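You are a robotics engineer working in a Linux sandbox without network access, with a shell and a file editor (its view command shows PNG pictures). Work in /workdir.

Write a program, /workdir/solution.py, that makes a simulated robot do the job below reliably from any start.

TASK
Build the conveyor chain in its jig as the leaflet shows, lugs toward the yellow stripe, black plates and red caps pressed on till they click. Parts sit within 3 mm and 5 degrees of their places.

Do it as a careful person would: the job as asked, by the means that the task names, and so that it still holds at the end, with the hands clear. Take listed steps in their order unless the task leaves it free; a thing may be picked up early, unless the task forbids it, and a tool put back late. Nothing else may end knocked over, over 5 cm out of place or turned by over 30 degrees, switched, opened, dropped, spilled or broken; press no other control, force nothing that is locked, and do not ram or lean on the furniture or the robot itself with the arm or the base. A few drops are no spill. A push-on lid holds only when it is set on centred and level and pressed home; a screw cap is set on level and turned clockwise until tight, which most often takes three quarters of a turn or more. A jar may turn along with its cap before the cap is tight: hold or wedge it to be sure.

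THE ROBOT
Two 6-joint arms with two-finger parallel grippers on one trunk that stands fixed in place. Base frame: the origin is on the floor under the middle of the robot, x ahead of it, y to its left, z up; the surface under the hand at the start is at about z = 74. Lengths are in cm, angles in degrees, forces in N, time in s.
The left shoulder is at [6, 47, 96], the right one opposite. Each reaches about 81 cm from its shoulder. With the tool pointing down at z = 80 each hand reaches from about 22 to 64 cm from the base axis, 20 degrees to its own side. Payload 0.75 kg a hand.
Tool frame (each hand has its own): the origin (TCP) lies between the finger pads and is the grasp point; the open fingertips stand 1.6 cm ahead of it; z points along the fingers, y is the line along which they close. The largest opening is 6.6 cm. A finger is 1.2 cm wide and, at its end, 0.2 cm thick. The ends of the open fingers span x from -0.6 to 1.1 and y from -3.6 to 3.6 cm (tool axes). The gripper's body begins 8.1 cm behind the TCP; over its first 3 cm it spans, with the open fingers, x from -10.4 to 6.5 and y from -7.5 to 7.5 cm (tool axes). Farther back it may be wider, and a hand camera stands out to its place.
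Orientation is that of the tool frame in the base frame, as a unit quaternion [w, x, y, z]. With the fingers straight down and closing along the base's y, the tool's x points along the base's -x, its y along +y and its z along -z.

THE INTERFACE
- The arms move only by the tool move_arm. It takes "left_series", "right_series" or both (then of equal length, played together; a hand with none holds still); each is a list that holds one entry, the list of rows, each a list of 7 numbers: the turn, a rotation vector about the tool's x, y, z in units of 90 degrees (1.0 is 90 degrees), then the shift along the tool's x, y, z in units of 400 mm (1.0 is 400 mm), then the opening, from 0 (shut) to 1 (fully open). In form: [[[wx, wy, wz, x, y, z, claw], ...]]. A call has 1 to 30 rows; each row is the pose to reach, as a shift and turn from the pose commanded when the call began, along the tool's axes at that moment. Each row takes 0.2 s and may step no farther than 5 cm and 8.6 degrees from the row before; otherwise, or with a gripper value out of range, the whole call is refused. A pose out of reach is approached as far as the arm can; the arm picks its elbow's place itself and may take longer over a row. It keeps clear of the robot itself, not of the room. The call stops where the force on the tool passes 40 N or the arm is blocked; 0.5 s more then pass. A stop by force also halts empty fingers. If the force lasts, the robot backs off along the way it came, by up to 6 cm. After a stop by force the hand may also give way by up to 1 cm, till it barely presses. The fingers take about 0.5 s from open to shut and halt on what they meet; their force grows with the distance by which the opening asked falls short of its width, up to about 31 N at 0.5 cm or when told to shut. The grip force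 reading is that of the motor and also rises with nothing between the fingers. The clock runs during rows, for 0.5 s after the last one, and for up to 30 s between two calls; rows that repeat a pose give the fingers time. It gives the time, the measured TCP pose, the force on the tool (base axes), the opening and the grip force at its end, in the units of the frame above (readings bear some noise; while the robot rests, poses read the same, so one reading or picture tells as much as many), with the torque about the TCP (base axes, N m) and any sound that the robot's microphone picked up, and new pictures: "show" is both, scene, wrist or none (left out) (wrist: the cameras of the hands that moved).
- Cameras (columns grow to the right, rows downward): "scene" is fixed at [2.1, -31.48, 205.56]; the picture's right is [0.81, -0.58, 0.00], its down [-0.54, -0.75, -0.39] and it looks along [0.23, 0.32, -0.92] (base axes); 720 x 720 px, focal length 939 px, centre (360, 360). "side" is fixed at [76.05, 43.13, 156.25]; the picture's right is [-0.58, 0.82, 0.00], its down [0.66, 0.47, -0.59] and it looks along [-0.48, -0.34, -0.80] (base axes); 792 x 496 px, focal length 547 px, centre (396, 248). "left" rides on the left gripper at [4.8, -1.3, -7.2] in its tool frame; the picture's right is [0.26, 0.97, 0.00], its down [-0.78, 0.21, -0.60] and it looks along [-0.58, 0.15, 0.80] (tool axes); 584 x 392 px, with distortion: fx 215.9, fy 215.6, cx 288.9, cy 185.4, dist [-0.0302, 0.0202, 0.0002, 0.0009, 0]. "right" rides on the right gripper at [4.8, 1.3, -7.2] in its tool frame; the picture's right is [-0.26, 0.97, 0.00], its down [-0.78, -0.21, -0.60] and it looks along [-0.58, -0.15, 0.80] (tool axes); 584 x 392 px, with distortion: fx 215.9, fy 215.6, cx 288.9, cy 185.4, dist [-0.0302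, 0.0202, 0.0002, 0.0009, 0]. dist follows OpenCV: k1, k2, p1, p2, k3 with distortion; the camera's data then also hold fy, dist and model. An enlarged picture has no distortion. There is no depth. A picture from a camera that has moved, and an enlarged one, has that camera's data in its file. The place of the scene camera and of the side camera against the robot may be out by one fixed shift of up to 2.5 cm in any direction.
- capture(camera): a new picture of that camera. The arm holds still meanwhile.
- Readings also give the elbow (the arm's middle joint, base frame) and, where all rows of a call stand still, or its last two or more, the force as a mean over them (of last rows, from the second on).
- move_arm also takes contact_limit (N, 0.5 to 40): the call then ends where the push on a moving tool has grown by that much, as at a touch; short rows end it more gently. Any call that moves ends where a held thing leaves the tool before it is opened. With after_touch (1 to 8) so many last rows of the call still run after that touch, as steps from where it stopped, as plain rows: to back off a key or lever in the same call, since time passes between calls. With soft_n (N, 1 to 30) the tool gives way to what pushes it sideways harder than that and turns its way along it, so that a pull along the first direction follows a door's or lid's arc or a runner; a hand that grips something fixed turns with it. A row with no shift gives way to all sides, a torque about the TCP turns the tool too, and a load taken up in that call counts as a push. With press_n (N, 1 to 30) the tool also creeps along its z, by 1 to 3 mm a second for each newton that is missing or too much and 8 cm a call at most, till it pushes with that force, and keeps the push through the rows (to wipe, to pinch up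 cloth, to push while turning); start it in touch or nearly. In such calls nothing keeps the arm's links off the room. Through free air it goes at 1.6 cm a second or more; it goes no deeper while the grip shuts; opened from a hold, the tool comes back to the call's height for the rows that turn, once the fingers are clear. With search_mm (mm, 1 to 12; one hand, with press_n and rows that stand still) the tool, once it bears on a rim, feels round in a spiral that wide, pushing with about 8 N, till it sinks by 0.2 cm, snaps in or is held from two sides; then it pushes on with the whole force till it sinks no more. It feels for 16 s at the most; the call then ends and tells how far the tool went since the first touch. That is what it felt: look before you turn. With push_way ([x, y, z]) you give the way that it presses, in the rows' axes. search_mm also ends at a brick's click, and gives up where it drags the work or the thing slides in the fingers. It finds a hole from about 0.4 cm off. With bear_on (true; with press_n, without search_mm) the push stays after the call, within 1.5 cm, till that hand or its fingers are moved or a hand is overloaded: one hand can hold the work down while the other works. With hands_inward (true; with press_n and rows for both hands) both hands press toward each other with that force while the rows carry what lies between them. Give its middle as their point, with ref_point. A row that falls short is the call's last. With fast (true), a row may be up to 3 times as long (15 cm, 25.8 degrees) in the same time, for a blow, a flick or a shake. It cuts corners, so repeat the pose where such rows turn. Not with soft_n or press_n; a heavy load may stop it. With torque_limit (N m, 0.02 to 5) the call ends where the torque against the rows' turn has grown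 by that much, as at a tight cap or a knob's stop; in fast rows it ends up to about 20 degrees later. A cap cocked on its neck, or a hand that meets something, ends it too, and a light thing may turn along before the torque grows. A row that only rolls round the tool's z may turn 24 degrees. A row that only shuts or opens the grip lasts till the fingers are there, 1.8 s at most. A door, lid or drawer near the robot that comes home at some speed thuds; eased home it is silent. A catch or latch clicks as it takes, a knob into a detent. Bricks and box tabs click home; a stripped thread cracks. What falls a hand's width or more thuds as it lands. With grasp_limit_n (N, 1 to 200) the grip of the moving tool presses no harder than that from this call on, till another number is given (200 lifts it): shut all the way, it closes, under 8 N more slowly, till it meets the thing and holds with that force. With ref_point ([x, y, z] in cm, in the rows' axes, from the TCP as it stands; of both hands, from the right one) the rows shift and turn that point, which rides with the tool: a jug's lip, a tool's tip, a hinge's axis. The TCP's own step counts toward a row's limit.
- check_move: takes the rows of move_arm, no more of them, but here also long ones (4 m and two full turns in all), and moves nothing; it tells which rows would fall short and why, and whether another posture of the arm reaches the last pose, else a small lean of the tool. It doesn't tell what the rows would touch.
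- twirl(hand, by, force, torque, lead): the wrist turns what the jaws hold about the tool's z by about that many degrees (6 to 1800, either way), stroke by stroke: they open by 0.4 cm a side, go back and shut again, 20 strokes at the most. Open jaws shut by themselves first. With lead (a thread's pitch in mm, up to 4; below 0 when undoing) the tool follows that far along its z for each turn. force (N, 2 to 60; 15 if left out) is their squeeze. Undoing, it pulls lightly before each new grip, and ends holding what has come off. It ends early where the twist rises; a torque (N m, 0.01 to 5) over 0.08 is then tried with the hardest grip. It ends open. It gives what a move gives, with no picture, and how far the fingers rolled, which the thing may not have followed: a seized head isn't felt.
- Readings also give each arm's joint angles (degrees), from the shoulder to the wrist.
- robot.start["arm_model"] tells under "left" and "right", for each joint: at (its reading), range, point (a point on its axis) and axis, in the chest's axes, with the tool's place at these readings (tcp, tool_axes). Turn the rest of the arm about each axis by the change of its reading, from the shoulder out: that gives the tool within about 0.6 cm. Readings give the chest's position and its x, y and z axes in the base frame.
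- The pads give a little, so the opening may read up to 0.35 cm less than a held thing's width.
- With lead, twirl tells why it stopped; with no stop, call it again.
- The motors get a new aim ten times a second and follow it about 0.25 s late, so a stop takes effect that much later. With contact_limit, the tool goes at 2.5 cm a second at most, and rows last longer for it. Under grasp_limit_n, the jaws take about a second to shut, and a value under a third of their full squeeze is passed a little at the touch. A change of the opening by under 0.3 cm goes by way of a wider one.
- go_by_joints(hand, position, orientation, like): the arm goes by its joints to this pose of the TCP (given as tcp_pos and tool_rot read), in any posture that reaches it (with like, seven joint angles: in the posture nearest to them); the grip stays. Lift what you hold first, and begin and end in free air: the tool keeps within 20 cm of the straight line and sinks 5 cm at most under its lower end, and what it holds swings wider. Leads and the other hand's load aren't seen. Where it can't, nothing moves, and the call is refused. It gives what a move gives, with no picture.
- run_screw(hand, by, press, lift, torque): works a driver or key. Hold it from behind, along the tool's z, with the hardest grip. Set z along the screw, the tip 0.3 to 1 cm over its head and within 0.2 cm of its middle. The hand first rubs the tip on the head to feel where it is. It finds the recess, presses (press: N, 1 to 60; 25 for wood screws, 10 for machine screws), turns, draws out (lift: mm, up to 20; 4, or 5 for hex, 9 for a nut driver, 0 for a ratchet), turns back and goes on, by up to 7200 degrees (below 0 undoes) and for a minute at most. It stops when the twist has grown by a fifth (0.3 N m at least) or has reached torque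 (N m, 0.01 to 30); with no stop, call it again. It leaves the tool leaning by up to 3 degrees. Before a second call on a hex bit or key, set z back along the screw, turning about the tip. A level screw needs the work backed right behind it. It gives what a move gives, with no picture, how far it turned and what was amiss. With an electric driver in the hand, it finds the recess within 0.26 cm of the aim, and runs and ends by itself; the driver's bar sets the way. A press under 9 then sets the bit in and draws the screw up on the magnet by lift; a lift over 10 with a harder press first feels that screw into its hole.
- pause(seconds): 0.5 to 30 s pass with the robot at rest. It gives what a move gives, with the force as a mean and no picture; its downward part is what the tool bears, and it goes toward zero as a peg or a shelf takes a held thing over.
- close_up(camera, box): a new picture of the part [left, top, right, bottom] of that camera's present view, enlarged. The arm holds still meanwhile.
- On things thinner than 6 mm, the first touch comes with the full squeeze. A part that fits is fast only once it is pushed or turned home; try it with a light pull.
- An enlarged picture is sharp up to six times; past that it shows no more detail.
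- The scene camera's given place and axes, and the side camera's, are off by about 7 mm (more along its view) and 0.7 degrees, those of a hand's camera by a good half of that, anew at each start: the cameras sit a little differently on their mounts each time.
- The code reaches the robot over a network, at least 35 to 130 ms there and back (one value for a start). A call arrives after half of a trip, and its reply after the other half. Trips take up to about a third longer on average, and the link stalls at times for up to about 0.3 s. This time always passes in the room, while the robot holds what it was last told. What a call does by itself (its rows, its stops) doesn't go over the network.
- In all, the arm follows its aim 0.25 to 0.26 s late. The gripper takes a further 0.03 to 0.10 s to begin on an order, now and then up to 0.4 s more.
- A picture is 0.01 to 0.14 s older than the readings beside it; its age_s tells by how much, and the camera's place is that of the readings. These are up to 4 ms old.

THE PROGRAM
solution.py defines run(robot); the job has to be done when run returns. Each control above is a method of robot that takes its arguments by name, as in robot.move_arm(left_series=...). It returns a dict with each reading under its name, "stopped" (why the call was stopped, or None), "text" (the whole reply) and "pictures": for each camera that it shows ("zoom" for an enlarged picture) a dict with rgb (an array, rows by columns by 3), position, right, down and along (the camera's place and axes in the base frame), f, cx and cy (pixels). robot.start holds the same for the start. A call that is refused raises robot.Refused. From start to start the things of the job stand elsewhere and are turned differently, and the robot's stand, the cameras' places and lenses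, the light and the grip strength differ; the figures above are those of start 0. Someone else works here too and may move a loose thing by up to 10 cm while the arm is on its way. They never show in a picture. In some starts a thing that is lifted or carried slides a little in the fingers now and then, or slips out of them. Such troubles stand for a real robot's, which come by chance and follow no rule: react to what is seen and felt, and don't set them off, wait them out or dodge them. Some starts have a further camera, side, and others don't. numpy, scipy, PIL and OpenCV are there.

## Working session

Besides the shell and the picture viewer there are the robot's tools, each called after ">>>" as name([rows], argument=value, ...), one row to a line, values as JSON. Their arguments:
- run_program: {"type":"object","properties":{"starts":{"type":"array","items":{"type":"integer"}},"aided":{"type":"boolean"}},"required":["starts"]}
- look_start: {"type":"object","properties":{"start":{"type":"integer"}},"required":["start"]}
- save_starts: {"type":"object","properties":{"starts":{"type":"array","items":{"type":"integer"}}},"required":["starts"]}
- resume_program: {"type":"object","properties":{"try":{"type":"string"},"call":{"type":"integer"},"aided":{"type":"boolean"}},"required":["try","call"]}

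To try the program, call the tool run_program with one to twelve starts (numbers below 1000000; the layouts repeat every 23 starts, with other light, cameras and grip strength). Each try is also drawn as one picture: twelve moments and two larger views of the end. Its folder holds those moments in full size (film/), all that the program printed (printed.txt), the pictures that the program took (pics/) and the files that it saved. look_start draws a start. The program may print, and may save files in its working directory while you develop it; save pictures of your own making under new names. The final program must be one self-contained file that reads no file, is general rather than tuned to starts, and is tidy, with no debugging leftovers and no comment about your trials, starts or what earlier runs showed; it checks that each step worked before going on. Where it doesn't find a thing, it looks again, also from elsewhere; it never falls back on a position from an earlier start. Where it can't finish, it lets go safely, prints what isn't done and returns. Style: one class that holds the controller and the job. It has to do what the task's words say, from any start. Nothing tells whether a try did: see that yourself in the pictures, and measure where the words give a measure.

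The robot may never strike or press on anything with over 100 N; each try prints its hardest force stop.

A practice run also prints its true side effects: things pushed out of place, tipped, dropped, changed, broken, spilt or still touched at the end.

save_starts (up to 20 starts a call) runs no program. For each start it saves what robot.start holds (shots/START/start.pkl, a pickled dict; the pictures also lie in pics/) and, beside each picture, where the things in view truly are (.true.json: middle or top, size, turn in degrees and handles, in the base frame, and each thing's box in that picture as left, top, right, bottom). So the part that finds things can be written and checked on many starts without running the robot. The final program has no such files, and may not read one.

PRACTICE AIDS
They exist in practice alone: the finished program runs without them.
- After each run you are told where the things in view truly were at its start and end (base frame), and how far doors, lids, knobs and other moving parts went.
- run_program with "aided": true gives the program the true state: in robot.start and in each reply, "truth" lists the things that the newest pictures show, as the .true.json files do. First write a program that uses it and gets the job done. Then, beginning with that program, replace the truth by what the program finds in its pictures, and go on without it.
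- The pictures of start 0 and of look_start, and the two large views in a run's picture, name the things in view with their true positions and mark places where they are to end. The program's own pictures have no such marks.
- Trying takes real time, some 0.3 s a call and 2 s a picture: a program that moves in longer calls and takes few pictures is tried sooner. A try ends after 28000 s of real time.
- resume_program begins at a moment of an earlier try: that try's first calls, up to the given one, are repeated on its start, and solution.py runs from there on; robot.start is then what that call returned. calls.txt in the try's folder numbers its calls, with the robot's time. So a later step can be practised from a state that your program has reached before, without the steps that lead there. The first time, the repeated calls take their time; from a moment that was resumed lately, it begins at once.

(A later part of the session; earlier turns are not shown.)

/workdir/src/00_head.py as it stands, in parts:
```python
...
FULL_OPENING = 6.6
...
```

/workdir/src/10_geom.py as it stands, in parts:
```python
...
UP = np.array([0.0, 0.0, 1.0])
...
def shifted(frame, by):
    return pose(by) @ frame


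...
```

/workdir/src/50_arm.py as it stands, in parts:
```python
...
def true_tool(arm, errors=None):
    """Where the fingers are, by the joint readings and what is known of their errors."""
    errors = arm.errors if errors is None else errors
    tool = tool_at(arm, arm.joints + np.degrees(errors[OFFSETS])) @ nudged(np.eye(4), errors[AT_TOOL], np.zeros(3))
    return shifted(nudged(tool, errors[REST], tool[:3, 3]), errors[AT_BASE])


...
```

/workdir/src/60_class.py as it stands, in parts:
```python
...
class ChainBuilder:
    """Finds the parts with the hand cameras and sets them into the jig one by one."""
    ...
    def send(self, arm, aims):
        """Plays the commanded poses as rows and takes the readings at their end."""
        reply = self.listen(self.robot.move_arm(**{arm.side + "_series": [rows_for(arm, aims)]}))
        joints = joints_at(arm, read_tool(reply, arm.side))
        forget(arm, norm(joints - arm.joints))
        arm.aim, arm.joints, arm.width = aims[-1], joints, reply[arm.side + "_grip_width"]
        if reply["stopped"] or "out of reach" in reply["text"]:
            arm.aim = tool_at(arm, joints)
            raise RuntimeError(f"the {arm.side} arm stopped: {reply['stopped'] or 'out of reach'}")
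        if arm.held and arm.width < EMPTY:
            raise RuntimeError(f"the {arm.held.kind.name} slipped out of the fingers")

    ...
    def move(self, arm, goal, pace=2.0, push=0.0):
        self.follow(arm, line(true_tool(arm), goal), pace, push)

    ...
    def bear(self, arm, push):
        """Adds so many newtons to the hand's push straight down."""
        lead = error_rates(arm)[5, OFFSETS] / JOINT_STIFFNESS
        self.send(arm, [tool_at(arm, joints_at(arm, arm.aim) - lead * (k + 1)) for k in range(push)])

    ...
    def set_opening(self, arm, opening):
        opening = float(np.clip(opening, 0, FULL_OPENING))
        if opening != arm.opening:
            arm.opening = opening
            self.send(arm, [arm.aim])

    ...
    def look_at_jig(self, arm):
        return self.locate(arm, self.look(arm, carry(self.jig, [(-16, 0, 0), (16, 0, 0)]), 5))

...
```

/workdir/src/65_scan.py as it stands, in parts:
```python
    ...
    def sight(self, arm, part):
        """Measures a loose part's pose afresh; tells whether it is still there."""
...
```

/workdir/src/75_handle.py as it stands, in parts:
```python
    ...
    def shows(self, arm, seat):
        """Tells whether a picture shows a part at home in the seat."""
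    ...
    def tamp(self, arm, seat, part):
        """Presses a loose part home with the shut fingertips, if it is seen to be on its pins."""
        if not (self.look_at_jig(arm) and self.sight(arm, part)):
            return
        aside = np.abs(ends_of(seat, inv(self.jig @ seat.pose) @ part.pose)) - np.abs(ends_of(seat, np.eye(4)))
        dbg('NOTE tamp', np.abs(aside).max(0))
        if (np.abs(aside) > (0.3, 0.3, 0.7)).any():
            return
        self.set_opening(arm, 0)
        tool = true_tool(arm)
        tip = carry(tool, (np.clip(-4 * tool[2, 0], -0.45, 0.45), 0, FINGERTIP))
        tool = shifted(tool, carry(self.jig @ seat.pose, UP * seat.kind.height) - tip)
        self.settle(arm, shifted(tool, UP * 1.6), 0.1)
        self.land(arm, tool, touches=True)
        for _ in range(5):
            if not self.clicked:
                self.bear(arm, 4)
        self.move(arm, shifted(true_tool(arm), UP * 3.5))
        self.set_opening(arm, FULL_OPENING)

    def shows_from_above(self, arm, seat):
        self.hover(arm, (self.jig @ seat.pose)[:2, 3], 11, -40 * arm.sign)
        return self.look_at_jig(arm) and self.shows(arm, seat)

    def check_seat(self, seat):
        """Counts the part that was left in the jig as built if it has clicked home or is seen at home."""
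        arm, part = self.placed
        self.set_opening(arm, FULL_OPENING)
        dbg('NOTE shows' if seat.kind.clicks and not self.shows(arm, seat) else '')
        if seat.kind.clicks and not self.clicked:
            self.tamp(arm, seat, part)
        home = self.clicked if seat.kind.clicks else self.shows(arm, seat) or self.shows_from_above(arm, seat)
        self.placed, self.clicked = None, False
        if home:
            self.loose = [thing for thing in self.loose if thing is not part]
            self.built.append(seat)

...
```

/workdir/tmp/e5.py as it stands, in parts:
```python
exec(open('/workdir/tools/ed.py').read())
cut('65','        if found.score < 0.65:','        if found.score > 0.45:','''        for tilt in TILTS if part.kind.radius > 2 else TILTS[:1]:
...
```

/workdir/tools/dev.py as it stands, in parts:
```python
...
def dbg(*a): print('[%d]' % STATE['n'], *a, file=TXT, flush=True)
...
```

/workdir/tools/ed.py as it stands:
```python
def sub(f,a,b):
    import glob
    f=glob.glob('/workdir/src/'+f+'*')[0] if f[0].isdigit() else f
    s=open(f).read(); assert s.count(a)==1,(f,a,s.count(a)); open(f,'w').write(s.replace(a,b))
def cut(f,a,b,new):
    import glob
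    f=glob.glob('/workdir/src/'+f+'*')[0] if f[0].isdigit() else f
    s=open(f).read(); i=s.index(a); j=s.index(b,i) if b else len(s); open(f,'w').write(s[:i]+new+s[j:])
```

```bash
cd /workdir; cat > tmp/e.py <<'EOF'
exec(open('/workdir/tools/ed.py').read())
sub('60', """            raise RuntimeError(f"the {arm.side} arm stopped: {reply['stopped'] or 'out of reach'}")""",
          """            raise RuntimeError(reply["stopped"] or f"the {arm.side} arm fell short")""")
sub('75', '''        """Presses a loose part home with the shut fingertips, if it is seen to be on its pins."""
        if not (self.look_at_jig(arm) and self.sight(arm, part)):
            return
''', '''        """Presses a part that is seen on its pins with the shut fingertips; tells whether it bore the push."""
        if not (self.look_at_jig(arm) and self.sight(arm, part)):
            return False
''')
sub('75', """        if (np.abs(aside) > (0.3, 0.3, 0.7)).any():
            return
""", """        if (np.abs(aside) > (0.3, 0.3, 0.7)).any():
            return False
""")
sub('75', """                self.bear(arm, 4)
        self.move(arm, shifted(true_tool(arm), UP * 3.5))
        self.set_opening(arm, FULL_OPENING)
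""", """                self.bear(arm, 4)
        pressing = true_tool(arm)
        self.move(arm, shifted(pressing, UP * 3.5))
        self.set_opening(arm, FULL_OPENING)
        dbg('NOTE tamped %.2f' % (pressing[2, 3] - tool[2, 3]), self.clicked)
        return abs(pressing[2, 3] - tool[2, 3]) < 0.4
""")
cut('75', "    def check_seat", "        self.placed, self.clicked = None, False", '''    def check_seat(self, seat):
        """Counts the part that was left in the jig as built if it is at home; one that should click may need a push."""
        arm, part = self.placed
        self.set_opening(arm, FULL_OPENING)
        home = self.shows(arm, seat)
        if not seat.kind.clicks:
            home = home or self.shows_from_above(arm, seat)
        elif not (home and self.clicked):
            pressed = self.tamp(arm, seat, part)
            home = self.clicked or (pressed and self.shows(arm, seat))
''')
EOF
python3 tmp/e.py
cat > tmp/deaf.py <<'EOF'
ChainBuilder.listen = lambda self, reply: reply
EOF
./mk tmp/deaf.py; python3 -c "import solution"; sed -n '/def tamp/,/def insert/p' src/75_handle.py | tail -32
```

```text
        tool = shifted(tool, carry(self.jig @ seat.pose, UP * seat.kind.height) - tip)
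        self.settle(arm, shifted(tool, UP * 1.6), 0.1)
        self.land(arm, tool, touches=True)
        for _ in range(5):
            if not self.clicked:
                self.bear(arm, 4)
        pressing = true_tool(arm)
        self.move(arm, shifted(pressing, UP * 3.5))
        self.set_opening(arm, FULL_OPENING)
        dbg('NOTE tamped %.2f' % (pressing[2, 3] - tool[2, 3]), self.clicked)
        return abs(pressing[2, 3] - tool[2, 3]) < 0.4

    def shows_from_above(self, arm, seat):
        self.hover(arm, (self.jig @ seat.pose)[:2, 3], 11, -40 * arm.sign)
        return self.look_at_jig(arm) and self.shows(arm, seat)

    def check_seat(self, seat):
        """Counts the part that was left in the jig as built if it is at home; one that should click may need a push."""
        arm, part = self.placed
        self.set_opening(arm, FULL_OPENING)
        home = self.shows(arm, seat)
        if not seat.kind.clicks:
            home = home or self.shows_from_above(arm, seat)
        elif not (home and self.clicked):
            pressed = self.tamp(arm, seat, part)
            home = self.clicked or (pressed and self.shows(arm, seat))
        self.placed, self.clicked = None, False
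        if home:
            self.loose = [thing for thing in self.loose if thing is not part]
            self.built.append(seat)

    def insert(self, arm, seat, turned):
```

```bash
cd /workdir; cat > tmp/deaf.py <<'EOF'
_run = run
def run(robot):
    if int(robot.start['left_tcp_pos'][0] * 100 + .5) % 3 == 0:
        dbg('NOTE deaf'); ChainBuilder.listen = lambda self, reply: reply
    _run(robot)
EOF
./mk tmp/deaf.py; python3 -c "import solution"
```

```text
(no output)
```

>>> run_program(starts=[138,139,140,142,143,144,146,147,151,153,154,155], aided=true)

```text
start 138: the program ran to its end; ended at 1266 s after 912 calls; force stops 0; side effects: none; picture: runs/033_start138/film.png
truly, at the start (base frame, cm): pin link middle [53.6, 12.6, 76.1], turned -33.0 degrees; lug plate middle [35.9, -24.3, 76.4], turned -100.0 degrees; pin link middle [25.2, 14.3, 76.1], turned 56.0 degrees; lug plate middle [43.3, -25.7, 76.4], turned -103.0 degrees; bush link middle [31.3, 41.1, 75.2], turned -93.0 degrees; bush link middle [30.5, 30.4, 75.2], turned -94.0 degrees; bush link middle [24.2, 38.0, 75.2], turned -80.0 degrees; white chain roller middle [34.1, -13.8, 74.8], turned -100.0 degrees; white chain roller middle [49.0, 19.2, 74.8], turned -102.0 degrees; white chain roller middle [30.9, -8.3, 74.8], turned 50.0 degrees; white chain roller middle [35.5, 17.4, 74.8], turned 45.0 degrees; white chain roller middle [52.6, -28.6, 74.8], turned -93.0 degrees; white chain roller middle [26.2, -2.1, 74.8], turned 130.0 degrees; red pin cap middle [30.3, 5.8, 74.6], turned -44.0 degrees; red pin cap middle [53.8, -23.6, 74.6], turned -129.0 degrees; red pin cap middle [24.8, -36.3, 74.6], turned -121.0 degrees
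truly, at the end (base frame, cm): pin link middle [42.2, -0.4, 77.7], turned 90.0 degrees; lug plate middle [42.7, 9.7, 79.4], turned -90.0 degrees; pin link middle [42.2, 9.7, 77.7], turned -90.0 degrees; lug plate middle [42.7, -0.4, 79.4], turned -90.0 degrees; bush link middle [42.2, 14.8, 77.2], turned 90.0 degrees; bush link middle [42.2, 4.6, 77.2], turned 90.0 degrees; bush link middle [42.2, -5.5, 77.2], turned 90.0 degrees; white chain roller middle [42.2, -3.0, 77.2], turned 169.0 degrees; white chain roller middle [42.2, 12.3, 77.2], turned -114.0 degrees; white chain roller middle [42.2, 2.1, 77.2], turned 120.0 degrees; white chain roller middle [42.2, 17.3, 77.2], turned -165.0 degrees; white chain roller middle [42.2, -8.1, 77.2], turned -61.0 degrees; white chain roller middle [42.1, 7.2, 77.2], turned -119.0 degrees; red pin cap middle [42.2, 12.3, 79.5], turned 80.0 degrees; red pin cap middle [42.2, 2.1, 79.5], turned -161.0 degrees; red pin cap middle [42.2, -3.0, 79.5], turned 129.0 degrees
built 20 calls 912 sim 1266 real 2136 cpu 138

start 139: the program ran to its end; ended at 1546 s after 1020 calls; force stops 0; side effects: none; picture: runs/033_start139/film.png
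truly, at the start (base frame, cm): pin link middle [54.2, 48.1, 76.1], turned 52.0 degrees; lug plate middle [56.7, -36.7, 75.0], turned -166.0 degrees; pin link middle [53.7, -7.2, 76.1], turned -32.0 degrees; lug plate middle [38.7, -13.7, 75.0], turned 146.0 degrees; bush link middle [44.4, 47.1, 75.2], turned -72.0 degrees; bush link middle [35.9, 25.3, 75.2], turned -114.0 degrees; bush link middle [36.4, 40.8, 75.2], turned -76.0 degrees; white chain roller middle [58.4, 0.6, 74.8], turned 180.0 degrees; white chain roller middle [45.6, 26.4, 74.8], turned -147.0 degrees; white chain roller middle [28.1, 15.2, 74.8], turned 102.0 degrees; white chain roller middle [37.7, -1.6, 74.8], turned 29.0 degrees; white chain roller middle [56.9, 18.4, 74.8], turned 141.0 degrees; white chain roller middle [56.3, 12.2, 74.8], turned -169.0 degrees; red pin cap middle [51.9, -15.6, 74.6], turned 143.0 degrees; red pin cap middle [47.4, -33.6, 74.6], turned -42.0 degrees; red pin cap middle [35.0, 11.2, 74.6], turned 5.0 degrees
truly, at the end (base frame, cm): pin link middle [47.2, 9.7, 77.7], turned 90.0 degrees; lug plate middle [47.7, -0.4, 79.4], turned -90.0 degrees; pin link middle [47.2, -0.4, 77.7], turned -90.0 degrees; lug plate middle [47.7, 9.7, 79.4], turned -90.0 degrees; bush link middle [47.2, 14.8, 77.2], turned 90.0 degrees; bush link middle [47.2, -5.5, 77.2], turned 90.0 degrees; bush link middle [47.2, 4.6, 77.2], turned 90.0 degrees; white chain roller middle [47.2, -8.0, 77.2], turned -169.0 degrees; white chain roller middle [47.2, 17.3, 77.2], turned -35.0 degrees; white chain roller middle [47.1, 12.3, 77.2], turned -106.0 degrees; white chain roller middle [47.2, -3.0, 77.2], turned 38.0 degrees; white chain roller middle [47.2, 7.2, 77.2], turned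 113.0 degrees; white chain roller middle [47.2, 2.1, 77.2], turned -178.0 degrees; red pin cap middle [47.2, 7.2, 79.5], turned 115.0 degrees; red pin cap middle [47.2, -3.0, 79.5], turned 112.0 degrees; red pin cap middle [47.2, 12.3, 79.5], turned 19.0 degrees
Recovering: the bush link has slid in the fingers.
built 20 calls 1020 sim 1546 real 2687 cpu 212

start 140: the program ran to its end; ended at 1084 s after 799 calls; force stops 0; side effects: none; picture: runs/033_start140/film.png
truly, at the start (base frame, cm): pin link middle [54.3, 5.6, 76.1], turned -150.0 degrees; lug plate middle [46.2, -18.5, 75.4], turned 32.0 degrees; pin link middle [34.6, 13.9, 76.1], turned -75.0 degrees; lug plate middle [30.4, -9.3, 75.0], turned 2.0 degrees; bush link middle [36.1, 49.2, 75.2], turned -91.0 degrees; bush link middle [35.4, 39.5, 75.2], turned -122.0 degrees; bush link middle [28.2, 46.8, 75.2], turned -67.0 degrees; white chain roller middle [35.8, 1.1, 74.8], turned 161.0 degrees; white chain roller middle [26.1, 13.8, 74.8], turned -144.0 degrees; white chain roller middle [32.9, -25.6, 74.8], turned 37.0 degrees; white chain roller middle [23.8, 26.1, 74.8], turned -81.0 degrees; white chain roller middle [26.1, 19.4, 74.8], turned 144.0 degrees; white chain roller middle [62.0, -23.4, 74.8], turned 86.0 degrees; red pin cap middle [40.5, -30.3, 74.6], turned 157.0 degrees; red pin cap middle [26.0, -0.3, 74.6], turned -45.0 degrees; red pin cap middle [50.4, 0.1, 74.6], turned -152.0 degrees
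truly, at the end (base frame, cm): pin link middle [42.2, 4.6, 77.7], turned -90.0 degrees; lug plate middle [42.7, 4.6, 79.4], turned -90.0 degrees; pin link middle [42.2, 14.7, 77.7], turned 90.0 degrees; lug plate middle [42.7, 14.8, 79.4], turned -90.0 degrees; bush link middle [42.2, 19.8, 77.2], turned -90.0 degrees; bush link middle [42.2, 9.7, 77.2], turned 90.0 degrees; bush link middle [42.2, -0.5, 77.2], turned 90.0 degrees; white chain roller middle [42.1, 12.2, 77.2], turned 149.0 degrees; white chain roller middle [42.1, 17.3, 77.2], turned -75.0 degrees; white chain roller middle [42.2, 2.0, 77.2], turned -174.0 degrees; white chain roller middle [42.2, 7.1, 77.2], turned 68.0 degrees; white chain roller middle [42.2, 22.3, 77.2], turned 179.0 degrees; white chain roller middle [42.2, -3.1, 77.2], turned 116.0 degrees; red pin cap middle [42.2, 2.0, 79.5], turned -14.0 degrees; red pin cap middle [42.2, 17.3, 79.5], turned 10.0 degrees; red pin cap middle [42.2, 12.2, 79.5], turned -82.0 degrees
Recovering: the bush link was lost from sight.
Recovering: the bush link has slid in the fingers.
Recovering: the lug plate has slid in the fingers.
built 20 calls 799 sim 1084 real 1832 cpu 171

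start 142: the program ran to its end; ended at 1402 s after 865 calls; force stops 0; side effects: none; picture: runs/033_start142/film.png
truly, at the start (base frame, cm): pin link middle [39.0, 10.6, 76.1], turned -120.0 degrees; lug plate middle [35.0, -16.3, 75.2], turned -56.0 degrees; pin link middle [56.1, -11.1, 76.1], turned -176.0 degrees; lug plate middle [46.3, -22.0, 76.4], turned -84.0 degrees; bush link middle [39.3, 42.4, 75.2], turned -91.0 degrees; bush link middle [38.5, 25.0, 75.2], turned -82.0 degrees; bush link middle [33.3, 34.8, 75.2], turned -94.0 degrees; white chain roller middle [40.8, -3.2, 74.8], turned 152.0 degrees; white chain roller middle [45.3, -34.3, 74.8], turned 155.0 degrees; white chain roller middle [31.4, -1.7, 74.8], turned -20.0 degrees; white chain roller middle [36.0, -35.6, 74.8], turned -163.0 degrees; white chain roller middle [33.2, 19.7, 74.8], turned 39.0 degrees; white chain roller middle [61.6, -30.9, 74.8], turned 36.0 degrees; red pin cap middle [40.4, -35.7, 74.6], turned -17.0 degrees; red pin cap middle [26.4, -27.3, 74.6], turned 45.0 degrees; red pin cap middle [39.6, 2.4, 74.6], turned -39.0 degrees
truly, at the end (base frame, cm): pin link middle [47.2, 9.7, 77.7], turned -90.0 degrees; lug plate middle [47.7, 9.7, 79.4], turned -90.0 degrees; pin link middle [47.2, -0.4, 77.7], turned 90.0 degrees; lug plate middle [47.7, -0.4, 79.4], turned -90.0 degrees; bush link middle [47.2, 14.8, 77.2], turned 89.0 degrees; bush link middle [47.2, -5.5, 77.2], turned 90.0 degrees; bush link middle [47.2, 4.7, 77.2], turned 90.0 degrees; white chain roller middle [47.2, 7.2, 77.2], turned 165.0 degrees; white chain roller middle [47.2, 2.1, 77.2], turned 105.0 degrees; white chain roller middle [47.1, 12.3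, 77.2], turned 11.0 degrees; white chain roller middle [47.2, -3.0, 77.2], turned 88.0 degrees; white chain roller middle [47.2, 17.3, 77.2], turned -110.0 degrees; white chain roller middle [47.2, -8.0, 77.2], turned 66.0 degrees; red pin cap middle [47.2, -2.9, 79.5], turned -80.0 degrees; red pin cap middle [47.2, 2.1, 79.5], turned -121.0 degrees; red pin cap middle [47.2, 12.3, 79.5], turned -8.0 degrees
Recovering: the pin link did not go on.
built 20 calls 865 sim 1402 real 2291 cpu 183

start 143: the program ran to its end; ended at 1156 s after 831 calls; force stops 0; side effects: none; picture: runs/033_start143/film.png
truly, at the start (base frame, cm): pin link middle [29.4, 25.0, 76.1], turned -94.0 degrees; lug plate middle [45.1, -24.7, 76.4], turned -77.0 degrees; pin link middle [24.0, 24.4, 76.1], turned -93.0 degrees; lug plate middle [30.8, -21.8, 75.0], turned -87.0 degrees; bush link middle [35.1, 51.7, 75.2], turned -74.0 degrees; bush link middle [30.6, 39.3, 75.2], turned -89.0 degrees; bush link middle [26.2, 43.6, 75.2], turned -87.0 degrees; white chain roller middle [30.7, -0.9, 74.8], turned -123.0 degrees; white chain roller middle [50.6, 6.0, 74.8], turned -72.0 degrees; white chain roller middle [34.6, 6.8, 74.8], turned 167.0 degrees; white chain roller middle [56.1, 16.2, 74.8], turned 31.0 degrees; white chain roller middle [51.4, -8.9, 74.8], turned -129.0 degrees; white chain roller middle [42.1, -13.4, 74.8], turned 77.0 degrees; red pin cap middle [53.0, -1.6, 74.6], turned 36.0 degrees; red pin cap middle [29.6, 6.8, 74.6], turned 50.0 degrees; red pin cap middle [23.0, -6.4, 74.6], turned 149.0 degrees
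truly, at the end (base frame, cm): pin link middle [42.2, 14.7, 77.7], turned 90.0 degrees; lug plate middle [42.7, 4.6, 79.4], turned -90.0 degrees; pin link middle [42.2, 4.6, 77.7], turned 90.0 degrees; lug plate middle [42.7, 14.7, 79.4], turned -90.0 degrees; bush link middle [42.2, 19.8, 77.2], turned -90.0 degrees; bush link middle [42.2, 9.7, 77.2], turned 90.0 degrees; bush link middle [42.2, -0.5, 77.2], turned 90.0 degrees; white chain roller middle [42.2, 12.2, 77.2], turned -90.0 degrees; white chain roller middle [42.2, 7.1, 77.2], turned -57.0 degrees; white chain roller middle [42.2, 22.4, 77.2], turned 80.0 degrees; white chain roller middle [42.2, 17.3, 77.2], turned -76.0 degrees; white chain roller middle [42.2, -3.1, 77.2], turned -116.0 degrees; white chain roller middle [42.2, 2.0, 77.2], turned 150.0 degrees; red pin cap middle [42.2, 2.0, 79.5], turned 12.0 degrees; red pin cap middle [42.2, 17.3, 79.5], turned 166.0 degrees; red pin cap middle [42.2, 7.1, 79.5], turned -84.0 degrees
Recovering: the pin link was lost from sight.
Recovering: the black plate has slid in the fingers.
built 20 calls 831 sim 1156 real 1809 cpu 151

start 144: the program ran to its end; ended at 1747 s after 1073 calls; force stops 0; side effects: none; picture: runs/033_start144/film.png
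truly, at the start (base frame, cm): pin link middle [67.1, 45.0, 76.1], turned -152.0 degrees; lug plate middle [46.9, -20.2, 76.4], turned -75.0 degrees; pin link middle [30.4, 25.0, 76.1], turned -41.0 degrees; lug plate middle [60.0, -15.6, 75.3], turned -152.0 degrees; bush link middle [40.5, 52.7, 75.2], turned -126.0 degrees; bush link middle [39.6, 28.0, 75.2], turned -110.0 degrees; bush link middle [31.2, 39.6, 75.2], turned -107.0 degrees; white chain roller middle [33.8, -9.8, 74.8], turned -158.0 degrees; white chain roller middle [53.5, -29.5, 74.8], turned 52.0 degrees; white chain roller middle [60.3, -8.3, 74.8], turned 118.0 degrees; white chain roller middle [40.8, -6.8, 74.8], turned 76.0 degrees; white chain roller middle [59.3, 2.3, 74.8], turned 160.0 degrees; white chain roller middle [34.3, 12.3, 74.8], turned -66.0 degrees; red pin cap middle [28.1, -13.1, 74.6], turned -108.0 degrees; red pin cap middle [30.5, -25.7, 74.6], turned 60.0 degrees; red pin cap middle [53.4, -9.4, 74.6], turned -30.0 degrees
truly, at the end (base frame, cm): pin link middle [47.2, 4.6, 77.7], turned -90.0 degrees; lug plate middle [47.7, 14.7, 79.4], turned -90.0 degrees; pin link middle [47.2, 14.7, 77.7], turned 90.0 degrees; lug plate middle [47.7, 4.6, 79.4], turned -90.0 degrees; bush link middle [47.2, 19.8, 77.2], turned -90.0 degrees; bush link middle [47.2, -0.5, 77.2], turned 90.0 degrees; bush link middle [47.2, 9.6, 77.2], turned 90.0 degrees; white chain roller middle [47.2, 17.3, 77.2], turned 169.0 degrees; white chain roller middle [47.2, 2.0, 77.2], turned 140.0 degrees; white chain roller middle [47.1, 7.1, 77.2], turned 126.0 degrees; white chain roller middle [47.2, 12.2, 77.2], turned 123.0 degrees; white chain roller middle [47.2, -3.1, 77.2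], turned -124.0 degrees; white chain roller middle [47.2, 22.3, 77.2], turned 41.0 degrees; red pin cap middle [47.2, 12.2, 79.5], turned 8.0 degrees; red pin cap middle [47.2, 2.0, 79.5], turned -92.0 degrees; red pin cap middle [47.2, 7.1, 79.5], turned 24.0 degrees
Recovering: stopped in row 12 (left hand): the held thing left the tool; the commanded pose is now the measured one.
Recovering: the bush link was not made out in the fingers.
Recovering: the bush link slipped out of the fingers.
Recovering: stopped in row 8 (left hand): the held thing left the tool; the commanded pose is now the measured one.
Recovering: stopped in row 8 (right hand): the held thing left the tool; the commanded pose is now the measured one.
built 20 calls 1073 sim 1746 real 2983 cpu 355

start 146: the program ran to its end; ended at 1622 s after 1067 calls; force stops 0; side effects: none; picture: runs/033_start146/film.png
truly, at the start (base frame, cm): pin link middle [48.5, 53.6, 76.1], turned 47.0 degrees; lug plate middle [34.6, -20.5, 75.4], turned 66.0 degrees; pin link middle [52.4, 4.2, 76.1], turned 137.0 degrees; lug plate middle [44.8, -17.3, 76.4], turned -74.0 degrees; bush link middle [31.1, 49.4, 75.2], turned -97.0 degrees; bush link middle [23.8, 26.6, 75.2], turned -104.0 degrees; bush link middle [32.9, 36.7, 75.2], turned -91.0 degrees; white chain roller middle [33.2, 16.5, 74.8], turned -144.0 degrees; white chain roller middle [32.1, 9.3, 74.8], turned -55.0 degrees; white chain roller middle [33.9, 0.3, 74.8], turned -122.0 degrees; white chain roller middle [28.0, -11.8, 74.8], turned -66.0 degrees; white chain roller middle [61.4, -16.6, 74.8], turned -97.0 degrees; white chain roller middle [51.0, -7.9, 74.8], turned 83.0 degrees; red pin cap middle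 [53.8, -29.9, 74.6], turned 9.0 degrees; red pin cap middle [54.0, -18.3, 74.6], turned 141.0 degrees; red pin cap middle [26.6, 18.3, 74.6], turned -161.0 degrees
truly, at the end (base frame, cm): pin link middle [42.2, 14.7, 77.7], turned -90.0 degrees; lug plate middle [42.7, 4.5, 79.4], turned -90.0 degrees; pin link middle [42.2, 4.6, 77.7], turned 90.0 degrees; lug plate middle [42.7, 14.7, 79.4], turned -90.0 degrees; bush link middle [42.2, -0.5, 77.2], turned -90.0 degrees; bush link middle [42.2, 9.6, 77.2], turned 90.0 degrees; bush link middle [42.2, 19.8, 77.2], turned -91.0 degrees; white chain roller middle [42.2, 22.4, 77.2], turned -132.0 degrees; white chain roller middle [42.2, 17.3, 77.2], turned -49.0 degrees; white chain roller middle [42.2, 12.1, 77.2], turned -110.0 degrees; white chain roller middle [42.1, 7.1, 77.2], turned 3.0 degrees; white chain roller middle [42.2, -3.1, 77.2], turned -65.0 degrees; white chain roller middle [42.2, 2.0, 77.2], turned 94.0 degrees; red pin cap middle [42.2, 2.0, 79.5], turned 87.0 degrees; red pin cap middle [42.2, 12.2, 79.5], turned 135.0 degrees; red pin cap middle [42.2, 17.3, 79.5], turned 94.0 degrees
Recovering: the lug plate was not made out in the fingers.
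Recovering: the right arm cannot reach that far.
built 20 calls 1067 sim 1622 real 3041 cpu 419

start 147: the program ran to its end; ended at 620 s after 435 calls; force stops 14, the hardest at 52 N; side effects: none; picture: runs/033_start147/film.png
truly, at the start (base frame, cm): pin link middle [21.0, 23.7, 76.1], turned 110.0 degrees; lug plate middle [37.2, -19.3, 76.4], turned -90.0 degrees; pin link middle [48.0, 27.8, 76.1], turned -128.0 degrees; lug plate middle [47.5, -2.8, 75.0], turned -14.0 degrees; bush link middle [27.7, 45.9, 75.2], turned -131.0 degrees; bush link middle [27.5, 24.2, 75.2], turned -71.0 degrees; bush link middle [20.5, 38.0, 75.2], turned -72.0 degrees; white chain roller middle [26.3, 3.7, 74.8], turned -109.0 degrees; white chain roller middle [46.2, 6.4, 74.8], turned 8.0 degrees; white chain roller middle [26.6, -33.4, 74.8], turned 9.0 degrees; white chain roller middle [48.8, 16.5, 74.8], turned 18.0 degrees; white chain roller middle [27.2, 10.9, 74.8], turned -121.0 degrees; white chain roller middle [36.1, -32.3, 74.8], turned 179.0 degrees; red pin cap middle [21.9, -19.8, 74.6], turned 177.0 degrees; red pin cap middle [44.7, -10.9, 74.6], turned -132.0 degrees; red pin cap middle [42.3, -28.7, 74.6], turned 1.0 degrees
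truly, at the end (base frame, cm): pin link middle [37.2, 4.6, 77.7], turned -90.0 degrees; lug plate middle [37.2, -19.3, 76.4], turned -90.0 degrees; pin link middle [37.2, 14.8, 77.7], turned -90.0 degrees; lug plate middle [47.5, -2.8, 75.0], turned -14.0 degrees; bush link middle [37.2, 19.8, 77.2], turned -90.0 degrees; bush link middle [37.2, 9.7, 77.2], turned 90.0 degrees; bush link middle [23.0, 37.8, 74.9], turned -152.0 degrees; white chain roller middle [26.3, 3.7, 74.8], turned -109.0 degrees; white chain roller middle [46.2, 6.4, 74.8], turned 8.0 degrees; white chain roller middle [26.6, -33.4, 74.8], turned 9.0 degrees; white chain roller middle [48.8, 16.5, 74.8], turned 18.0 degrees; white chain roller middle [27.2, 10.9, 74.8], turned -121.0 degrees; white chain roller middle [36.1, -32.3, 74.8], turned 179.0 degrees; red pin cap middle [21.9, -19.8, 74.6], turned 177.0 degrees; red pin cap middle [44.7, -10.9, 74.6], turned -132.0 degrees; red pin cap middle [42.3, -28.7, 74.6], turned 1.0 degrees
ol passed its limit at 46 N (the readings are from after the stop); the commanded pose is now the measured one.
Recovering: stopped in row 6 (left hand): the force on the tool passed its limit at 43 N (the readings are from after the stop); the commanded pose is now the measured one.
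Recovering: stopped in row 8 (left hand): the force on the tool passed its limit at 44 N (the readings are from after the stop); the commanded pose is now the measured one.
Recovering: stopped in row 8 (left hand): the force on the tool passed its limit at 51 N (the readings are from after the stop); the commanded pose is now the measured one.
Recovering: stopped in row 7 (left hand): the force on the tool passed its limit at 44 N (the readings are from after the stop); the commanded pose is now the measured one.
Recovering: stopped in row 8 (left hand): the force on the tool passed its limit at 50 N (the readings are from after the stop); the commanded pose is now the measured one.
Recovering: stopped in row 6 (left hand): the force on the tool passed its limit at 43 N (the readings are from after the stop); the commanded pose is now the measured one.
Recovering: stopped in row 7 (left hand): the force on the tool passed its limit at 43 N (the readings are from after the stop); the commanded pose is now the measured one.
Recovering: stopped in row 6 (left hand): the force on the tool passed its limit at 45 N (the readings are from after the stop); the commanded pose is now the measured one.
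Recovering: stopped in row 9 (left hand): the force on the tool passed its limit at 49 N (the readings are from after the stop); the commanded pose is now the measured one.
Recovering: stopped in row 8 (left hand): the force on the tool passed its limit at 52 N (the readings are from after the stop); the commanded pose is now the measured one.
Recovering: stopped in row 8 (left hand): the force on the tool passed its limit at 44 N (the readings are from after the stop); the commanded pose is now the measured one.
Recovering: stopped in row 9 (left hand): the force on the tool passed its limit at 49 N (the readings are from after the stop); the commanded pose is now the measured one.
Recovering: stopped in row 9 (left hand): the force on the tool passed its limit at 42 N (the readings are from after the stop); the commanded pose is now the measured one.
Not done. Still to be fitted: 1 x bush link, 6 x roller, 3 x black plate, 2 x lug plate, 4 x cap
built 4 calls 435 sim 620 real 837 cpu 79

start 151: the program ran to its end; ended at 1186 s after 771 calls; force stops 0; side effects: none; picture: runs/033_start151/film.png
truly, at the start (base frame, cm): pin link middle [59.9, 21.5, 76.1], turned -172.0 degrees; lug plate middle [48.1, -25.1, 76.4], turned -84.0 degrees; pin link middle [35.3, -15.3, 76.1], turned 103.0 degrees; lug plate middle [55.6, -24.4, 76.4], turned -87.0 degrees; bush link middle [36.4, 40.4, 75.2], turned -97.0 degrees; bush link middle [41.8, 22.4, 75.2], turned -130.0 degrees; bush link middle [31.5, 33.9, 75.2], turned -82.0 degrees; white chain roller middle [28.0, -6.1, 74.8], turned 149.0 degrees; white chain roller middle [58.2, -6.1, 74.8], turned -126.0 degrees; white chain roller middle [35.6, 2.2, 74.8], turned 107.0 degrees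; white chain roller middle [64.0, -10.8, 74.8], turned 167.0 degrees; white chain roller middle [32.1, 11.1, 74.8], turned -104.0 degrees; white chain roller middle [53.9, 11.6, 74.8], turned 108.0 degrees; red pin cap middle [33.1, -24.9, 74.6], turned 89.0 degrees; red pin cap middle [53.6, -11.8, 74.6], turned -79.0 degrees; red pin cap middle [55.5, 5.5, 74.6], turned -98.0 degrees
truly, at the end (base frame, cm): pin link middle [47.2, 9.8, 77.7], turned -90.0 degrees; lug plate middle [47.7, 9.7, 79.4], turned -90.0 degrees; pin link middle [47.2, -0.4, 77.7], turned -90.0 degrees; lug plate middle [47.7, -0.4, 79.4], turned -90.0 degrees; bush link middle [47.2, 14.8, 77.2], turned 90.0 degrees; bush link middle [47.2, -5.5, 77.2], turned 90.0 degrees; bush link middle [47.2, 4.7, 77.2], turned 89.0 degrees; white chain roller middle [47.1, 2.1, 77.2], turned -162.0 degrees; white chain roller middle [47.2, -3.0, 77.2], turned -136.0 degrees; white chain roller middle [47.2, 12.3, 77.2], turned 117.0 degrees; white chain roller middle [47.2, -8.0, 77.2], turned -124.0 degrees; white chain roller middle [47.2, 17.4, 77.2], turned 26.0 degrees; white chain roller middle [47.2, 7.2, 77.2], turned 96.0 degrees; red pin cap middle [47.2, 2.1, 79.5], turned -68.0 degrees; red pin cap middle [47.2, 7.2, 79.5], turned -119.0 degrees; red pin cap middle [47.2, 12.3, 79.5], turned -167.0 degrees
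built 20 calls 771 sim 1186 real 1887 cpu 177

start 153: the program ran to its end; ended at 1136 s after 755 calls; force stops 0; side effects: none; picture: runs/033_start153/film.png
truly, at the start (base frame, cm): pin link middle [62.8, 44.2, 76.1], turned 95.0 degrees; lug plate middle [44.6, -21.7, 75.2], turned -107.0 degrees; pin link middle [60.6, 4.1, 76.1], turned -73.0 degrees; lug plate middle [49.2, -36.0, 75.2], turned 56.0 degrees; bush link middle [40.7, 45.2, 75.2], turned -105.0 degrees; bush link middle [36.5, 35.8, 75.2], turned -112.0 degrees; bush link middle [30.3, 31.0, 75.2], turned -76.0 degrees; white chain roller middle [32.8, 6.2, 74.8], turned 3.0 degrees; white chain roller middle [30.2, 10.9, 74.8], turned 87.0 degrees; white chain roller middle [33.3, -33.3, 74.8], turned -54.0 degrees; white chain roller middle [54.6, 16.6, 74.8], turned 50.0 degrees; white chain roller middle [38.0, 8.5, 74.8], turned 152.0 degrees; white chain roller middle [34.7, 18.8, 74.8], turned -81.0 degrees; red pin cap middle [40.1, 2.2, 74.6], turned 95.0 degrees; red pin cap middle [60.7, -7.4, 74.6], turned 57.0 degrees; red pin cap middle [33.1, -8.2, 74.6], turned 123.0 degrees
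truly, at the end (base frame, cm): pin link middle [47.2, 9.8, 77.7], turned 90.0 degrees; lug plate middle [47.7, 9.7, 79.4], turned -90.0 degrees; pin link middle [47.2, -0.4, 77.7], turned 90.0 degrees; lug plate middle [47.7, -0.4, 79.4], turned -90.0 degrees; bush link middle [47.2, 14.8, 77.2], turned 90.0 degrees; bush link middle [47.2, 4.7, 77.2], turned 90.0 degrees; bush link middle [47.2, -5.5, 77.2], turned 90.0 degrees; white chain roller middle [47.2, -3.0, 77.2], turned -2.0 degrees; white chain roller middle [47.2, 12.3, 77.2], turned -138.0 degrees; white chain roller middle [47.2, -8.1, 77.2], turned 171.0 degrees; white chain roller middle [47.2, 7.2, 77.2], turned 24.0 degrees; white chain roller middle [47.2, 2.1, 77.2], turned 86.0 degrees; white chain roller middle [47.2, 17.4, 77.2], turned 57.0 degrees; red pin cap middle [47.2, 12.3, 79.5], turned 104.0 degrees; red pin cap middle [47.2, -3.0, 79.5], turned 31.0 degrees; red pin cap middle [47.2, 7.2, 79.4], turned 139.0 degrees
built 20 calls 755 sim 1136 real 1808 cpu 193

start 154: the program ran to its end; ended at 1490 s after 890 calls; force stops 0; side effects: none; picture: runs/033_start154/film.png
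truly, at the start (base frame, cm): pin link middle [27.7, 5.6, 76.1], turned -32.0 degrees; lug plate middle [43.6, -18.5, 75.4], turned -5.0 degrees; pin link middle [50.8, 20.6, 76.1], turned 84.0 degrees; lug plate middle [54.8, -16.0, 76.4], turned -83.0 degrees; bush link middle [32.3, 52.1, 75.2], turned -82.0 degrees; bush link middle [24.9, 24.1, 75.2], turned -117.0 degrees; bush link middle [30.8, 36.4, 75.2], turned -88.0 degrees; white chain roller middle [34.7, 15.4, 74.8], turned 141.0 degrees; white chain roller middle [35.9, -17.6, 74.8], turned -29.0 degrees; white chain roller middle [48.6, 4.6, 74.8], turned -91.0 degrees; white chain roller middle [31.9, 27.4, 74.8], turned 140.0 degrees; white chain roller middle [43.9, -31.1, 74.8], turned 71.0 degrees; white chain roller middle [33.9, -32.7, 74.8], turned 0.0 degrees; red pin cap middle [30.9, -7.3, 74.6], turned 140.0 degrees; red pin cap middle [30.7, -1.3, 74.6], turned -96.0 degrees; red pin cap middle [48.6, 13.4, 74.6], turned -10.0 degrees
truly, at the end (base frame, cm): pin link middle [42.2, 4.6, 77.7], turned 90.0 degrees; lug plate middle [42.7, 14.8, 79.4], turned -90.0 degrees; pin link middle [42.2, 14.8, 77.7], turned -90.0 degrees; lug plate middle [55.3, -16.0, 76.4], turned -83.0 degrees; bush link middle [42.2, 19.8, 77.2], turned -90.0 degrees; bush link middle [42.2, -0.5, 77.2], turned 90.0 degrees; bush link middle [42.2, 9.7, 77.2], turned 90.0 degrees; white chain roller middle [42.2, 17.3, 77.2], turned 12.0 degrees; white chain roller middle [42.2, 7.1, 77.2], turned 62.0 degrees; white chain roller middle [42.2, 12.2, 77.2], turned -60.0 degrees; white chain roller middle [42.2, 22.4, 77.2], turned -129.0 degrees; white chain roller middle [42.2, 2.1, 77.2], turned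 -159.0 degrees; white chain roller middle [42.2, -3.0, 77.2], turned -108.0 degrees; red pin cap middle [30.9, -7.3, 74.6], turned 140.0 degrees; red pin cap middle [30.7, -1.3, 74.6], turned -96.0 degrees; red pin cap middle [48.6, 13.4, 74.6], turned -10.0 degrees
Recovering: the fingers missed the bush link.
Recovering: the fingers did not get down to the black plate.
Recovering: the fingers did not get down to the black plate.
Recovering: the fingers did not get down to the black plate.
Recovering: the fingers did not get down to the black plate.
Recovering: the fingers did not get down to the black plate.
Recovering: the fingers missed the lug plate.
Recovering: the fingers missed the lug plate.
Recovering: the fingers missed the lug plate.
Recovering: the fingers missed the lug plate.
Recovering: the fingers missed the lug plate.
Recovering: the right arm cannot reach that far.
Recovering: the fingers missed the lug plate.
Recovering: the fingers missed the lug plate.
Recovering: the fingers missed the lug plate.
Recovering: the fingers missed the lug plate.
Recovering: the right arm cannot reach that far.
Recovering: the fingers missed the lug plate.
Recovering: the fingers missed the lug plate.
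Recovering: the fingers missed the lug plate.
Recovering: the fingers missed the lug plate.
Not done. Still to be fitted: 1 x lug plate, 4 x cap
built 15 calls 890 sim 1490 real 2238 cpu 299

start 155: the program ran to its end; ended at 1408 s after 896 calls; force stops 0; side effects: none; picture: runs/033_start155/film.png
truly, at the start (base frame, cm): pin link middle [58.2, 17.9, 76.1], turned 66.0 degrees; lug plate middle [42.2, -24.9, 75.4], turned -2.0 degrees; pin link middle [29.3, 11.2, 76.1], turned 92.0 degrees; lug plate middle [64.0, -33.6, 75.0], turned 51.0 degrees; bush link middle [36.1, 46.3, 75.2], turned -85.0 degrees; bush link middle [35.8, 19.5, 75.2], turned -63.0 degrees; bush link middle [32.6, 29.8, 75.2], turned -76.0 degrees; white chain roller middle [35.5, -12.6, 74.8], turned -177.0 degrees; white chain roller middle [46.5, -37.6, 74.8], turned 8.0 degrees; white chain roller middle [41.0, -38.0, 74.8], turned 165.0 degrees; white chain roller middle [58.1, -0.5, 74.8], turned 139.0 degrees; white chain roller middle [29.4, -21.0, 74.8], turned 110.0 degrees; white chain roller middle [63.2, -10.3, 74.8], turned 21.0 degrees; red pin cap middle [40.4, 1.9, 74.6], turned -38.0 degrees; red pin cap middle [37.2, 7.0, 74.6], turned -50.0 degrees; red pin cap middle [38.2, 10.7, 74.6], turned 91.0 degrees
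truly, at the end (base frame, cm): pin link middle [47.2, -0.4, 77.7], turned 90.0 degrees; lug plate middle [47.7, 9.8, 79.4], turned -90.0 degrees; pin link middle [47.2, 9.8, 77.7], turned -90.0 degrees; lug plate middle [47.7, -0.4, 79.4], turned -90.0 degrees; bush link middle [47.2, 14.8, 77.2], turned 90.0 degrees; bush link middle [47.2, -5.5, 77.2], turned -90.0 degrees; bush link middle [47.2, 4.7, 77.2], turned 90.0 degrees; white chain roller middle [47.2, 17.4, 77.2], turned 127.0 degrees; white chain roller middle [47.2, 2.2, 77.2], turned 174.0 degrees; white chain roller middle [47.2, 7.2, 77.2], turned 110.0 degrees; white chain roller middle [47.2, -8.0, 77.2], turned -175.0 degrees; white chain roller middle [47.1, 12.3, 77.2], turned -64.0 degrees; white chain roller middle [47.2, -3.0, 77.2], turned 6.0 degrees; red pin cap middle [47.2, 2.1, 79.5], turned -34.0 degrees; red pin cap middle [47.2, 7.2, 79.5], turned -70.0 degrees; red pin cap middle [47.2, 12.3, 79.5], turned -160.0 degrees
Recovering: the bush link was lost from sight.
built 20 calls 896 sim 1408 real 2353 cpu 264
```

```bash
cd /workdir; W=900 ./sq 033 | sed -E 's/\{[0-9]+ tamp \[[^]]*\]\} //g'
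```

```text
start138: [2363242] l769 l771 {780 found (43.13 10.33 78.99 y-159.1 t0.6)} l780 ok 
start139: {0 deaf} [2363242] | P3 r126>(13) r146 ok | B4 l245(6) !271:B has slid in fingers! seat0.07 seat0.05 r281 ok | R5 l502>(10) r523 ok {611 tamped 0.05 False} ok {667 tamped -0.00 False} ok | K4 l668>(13) r686 ok {733 tamped 0.01 False} ok {869 tamped 0.22 False} ok {918 tamped 0.25 False} ok {967 tamped 0.24 False} ok {1018 tamped 0.20 False} ok
start140: [2363242] | B2 l190 !195:B was lost from sight! ok l200 {208 found (32.26 55.72 73.93 y-67.3 t0.6)} l208 !223:B has slid in fingers! ok l235 ok | R4 r420 seat0.52 | L3 r605(12) !623:L has slid in fingers! l632 ok {767 tamped 0.22 False} ok 
start142: [2363242] | P3 r115 e6 !175:P did not go on! ok r187 ok | R4 r471 seat0.54 | L3 r684 r687 ok | C1 l725 756:pop ok {768 tamped 0.32 True} 
start143: [2163342] | P1 l104 !108:P was lost from sight! l110 {118 found (30.77 18.51 73.99 y-89.2 t0.2)} l118 ok | K4 l564 !580:K has slid in fingers! l588 ok 
start144: {0 deaf} [2363242] | P1 l90 !112:stopped in row 12 (left hand): hel! seat0.13 seat0.17 l122 {131 found (45.49 15.56 75.95 y41.5 t0.3)} l131 ok | B2 l224 !236:B was not made out in fingers! !239:B slipped out of fingers! {249 found (32.66 39.82 74.05 y68.5 t0.8)} ok l252 ok | R2 l403 seat0.46 ok | R5 l523>(13) r543 ok {629 tamped 0.11 False} ok | K2 l630 !643:stopped in row 8 (left hand): held! {653 found (44.10 38.81 75.01 y-82.2 t12.0)} l653 ok {702 tamped 0.10 False} ok {757 tamped 0.10 False} ok | L3 r810 !823:stopped in row 8 (right hand): hel! r848 ok {921 tamped 0.29 False} ok {975 tamped 0.27 False} ok {1021 tamped 0.14 False} ok {1071 tamped 0.16 False} ok
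start146: {0 deaf} [2263342] {348 found (28.86 46.53 73.85 y85.2 t0.7)} | R4 r550 seat0.51 {668 tamped 0.05 False} ok {721 tamped 0.10 False} ok | K4 l722(16) ok {767 tamped 0.05 False} ok | L1 l768 r772>(6) l791 ok | L3 r829 !860:L was not made out in fingers! ok {925 tamped 0.22 False} ok {971 tamped 0.28 False} ok | C3 r972 !972:cannot reach that far! r974 ok {1017 tamped 0.27 False} ok {1065 tamped 0.25 False} ok
start147: {0 deaf} [2363242] | B4 l217 230:thud !230:stopped in row 11 (left hand): hel! {240 found (24.00 35.17 74.88 y30.7 t105.4)} l240>(10) !252:stopped in row 6 (left hand): forc! l254>(12) !267:stopped in row 6 (left hand): forc! l269>(12) !283:stopped in row 8 (left hand): forc! l285>(14) !294:stopped in row 8 (left hand): forc! l296>(14) !307:stopped in row 7 (left hand): forc! l309>(16) !320:stopped in row 8 (left hand): forc! l322>(16) !333:stopped in row 6 (left hand): forc! l335>(19) !345:stopped in row 7 (left hand): forc! l347>(22) !359:stopped in row 6 (left hand): forc! l361>(20) !375:stopped in row 9 (left hand): forc! l377>(21) !386:stopped in row 8 (left hand): forc! l388>(21) !399:stopped in row 8 (left hand): forc! l401>(22) l406>(23) !418:stopped in row 9 (left hand): forc! l420>(26) !432:stopped in row 9 (left hand): forc!
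start151: [2363242] 
start153: [2363242] | P3 l115>(14) r135 ok | K2 l498(12) ok | K4 l529(18) ok | C2 l665 690:pop ok 
start154: [2363242] | B0 l176 !188:fingers missed B! ok ok l197 {205 found (27.41 55.53 74.10 y-79.4 t0.6)} l205 ok | K4 l556(16) !564:fingers did not get down to K! l566(16) !575:fingers did not get down to K! l577(20) !587:fingers did not get down to K! l589(20) !598:fingers did not get down to K! l600(21) !609:fingers did not get down to K! l611(20) ok | L3 r697>(7) !709:fingers missed L! r711>(7) !722:fingers missed L! r724>(9) !737:fingers missed L! r739>(9) !750:fingers missed L! r752>(11) !764:fingers missed L! r766>(11) !773:cannot reach that far! r775>(12) !786:fingers missed L! r788>(12) !799:fingers missed L! r801>(12) !812:fingers missed L! r814>(13) !824:fingers missed L! r826>(14) !832:cannot reach that far! r834>(15) !846:fingers missed L! r848>(16) !860:fingers missed L! r862>(16) !873:fingers missed L! r875>(16) !887:fingers missed L!
start155: [2363242] | B4 l245 !251:B was lost from sight! l253 {261 found (28.74 16.05 74.02 y-67.0 t1.3)} r261 ok | R4 r458 seat0.54 | K2 l560 l562 ok | K4 l598>(10) r616 ok {862 tamped 0.19 False} ok 
```

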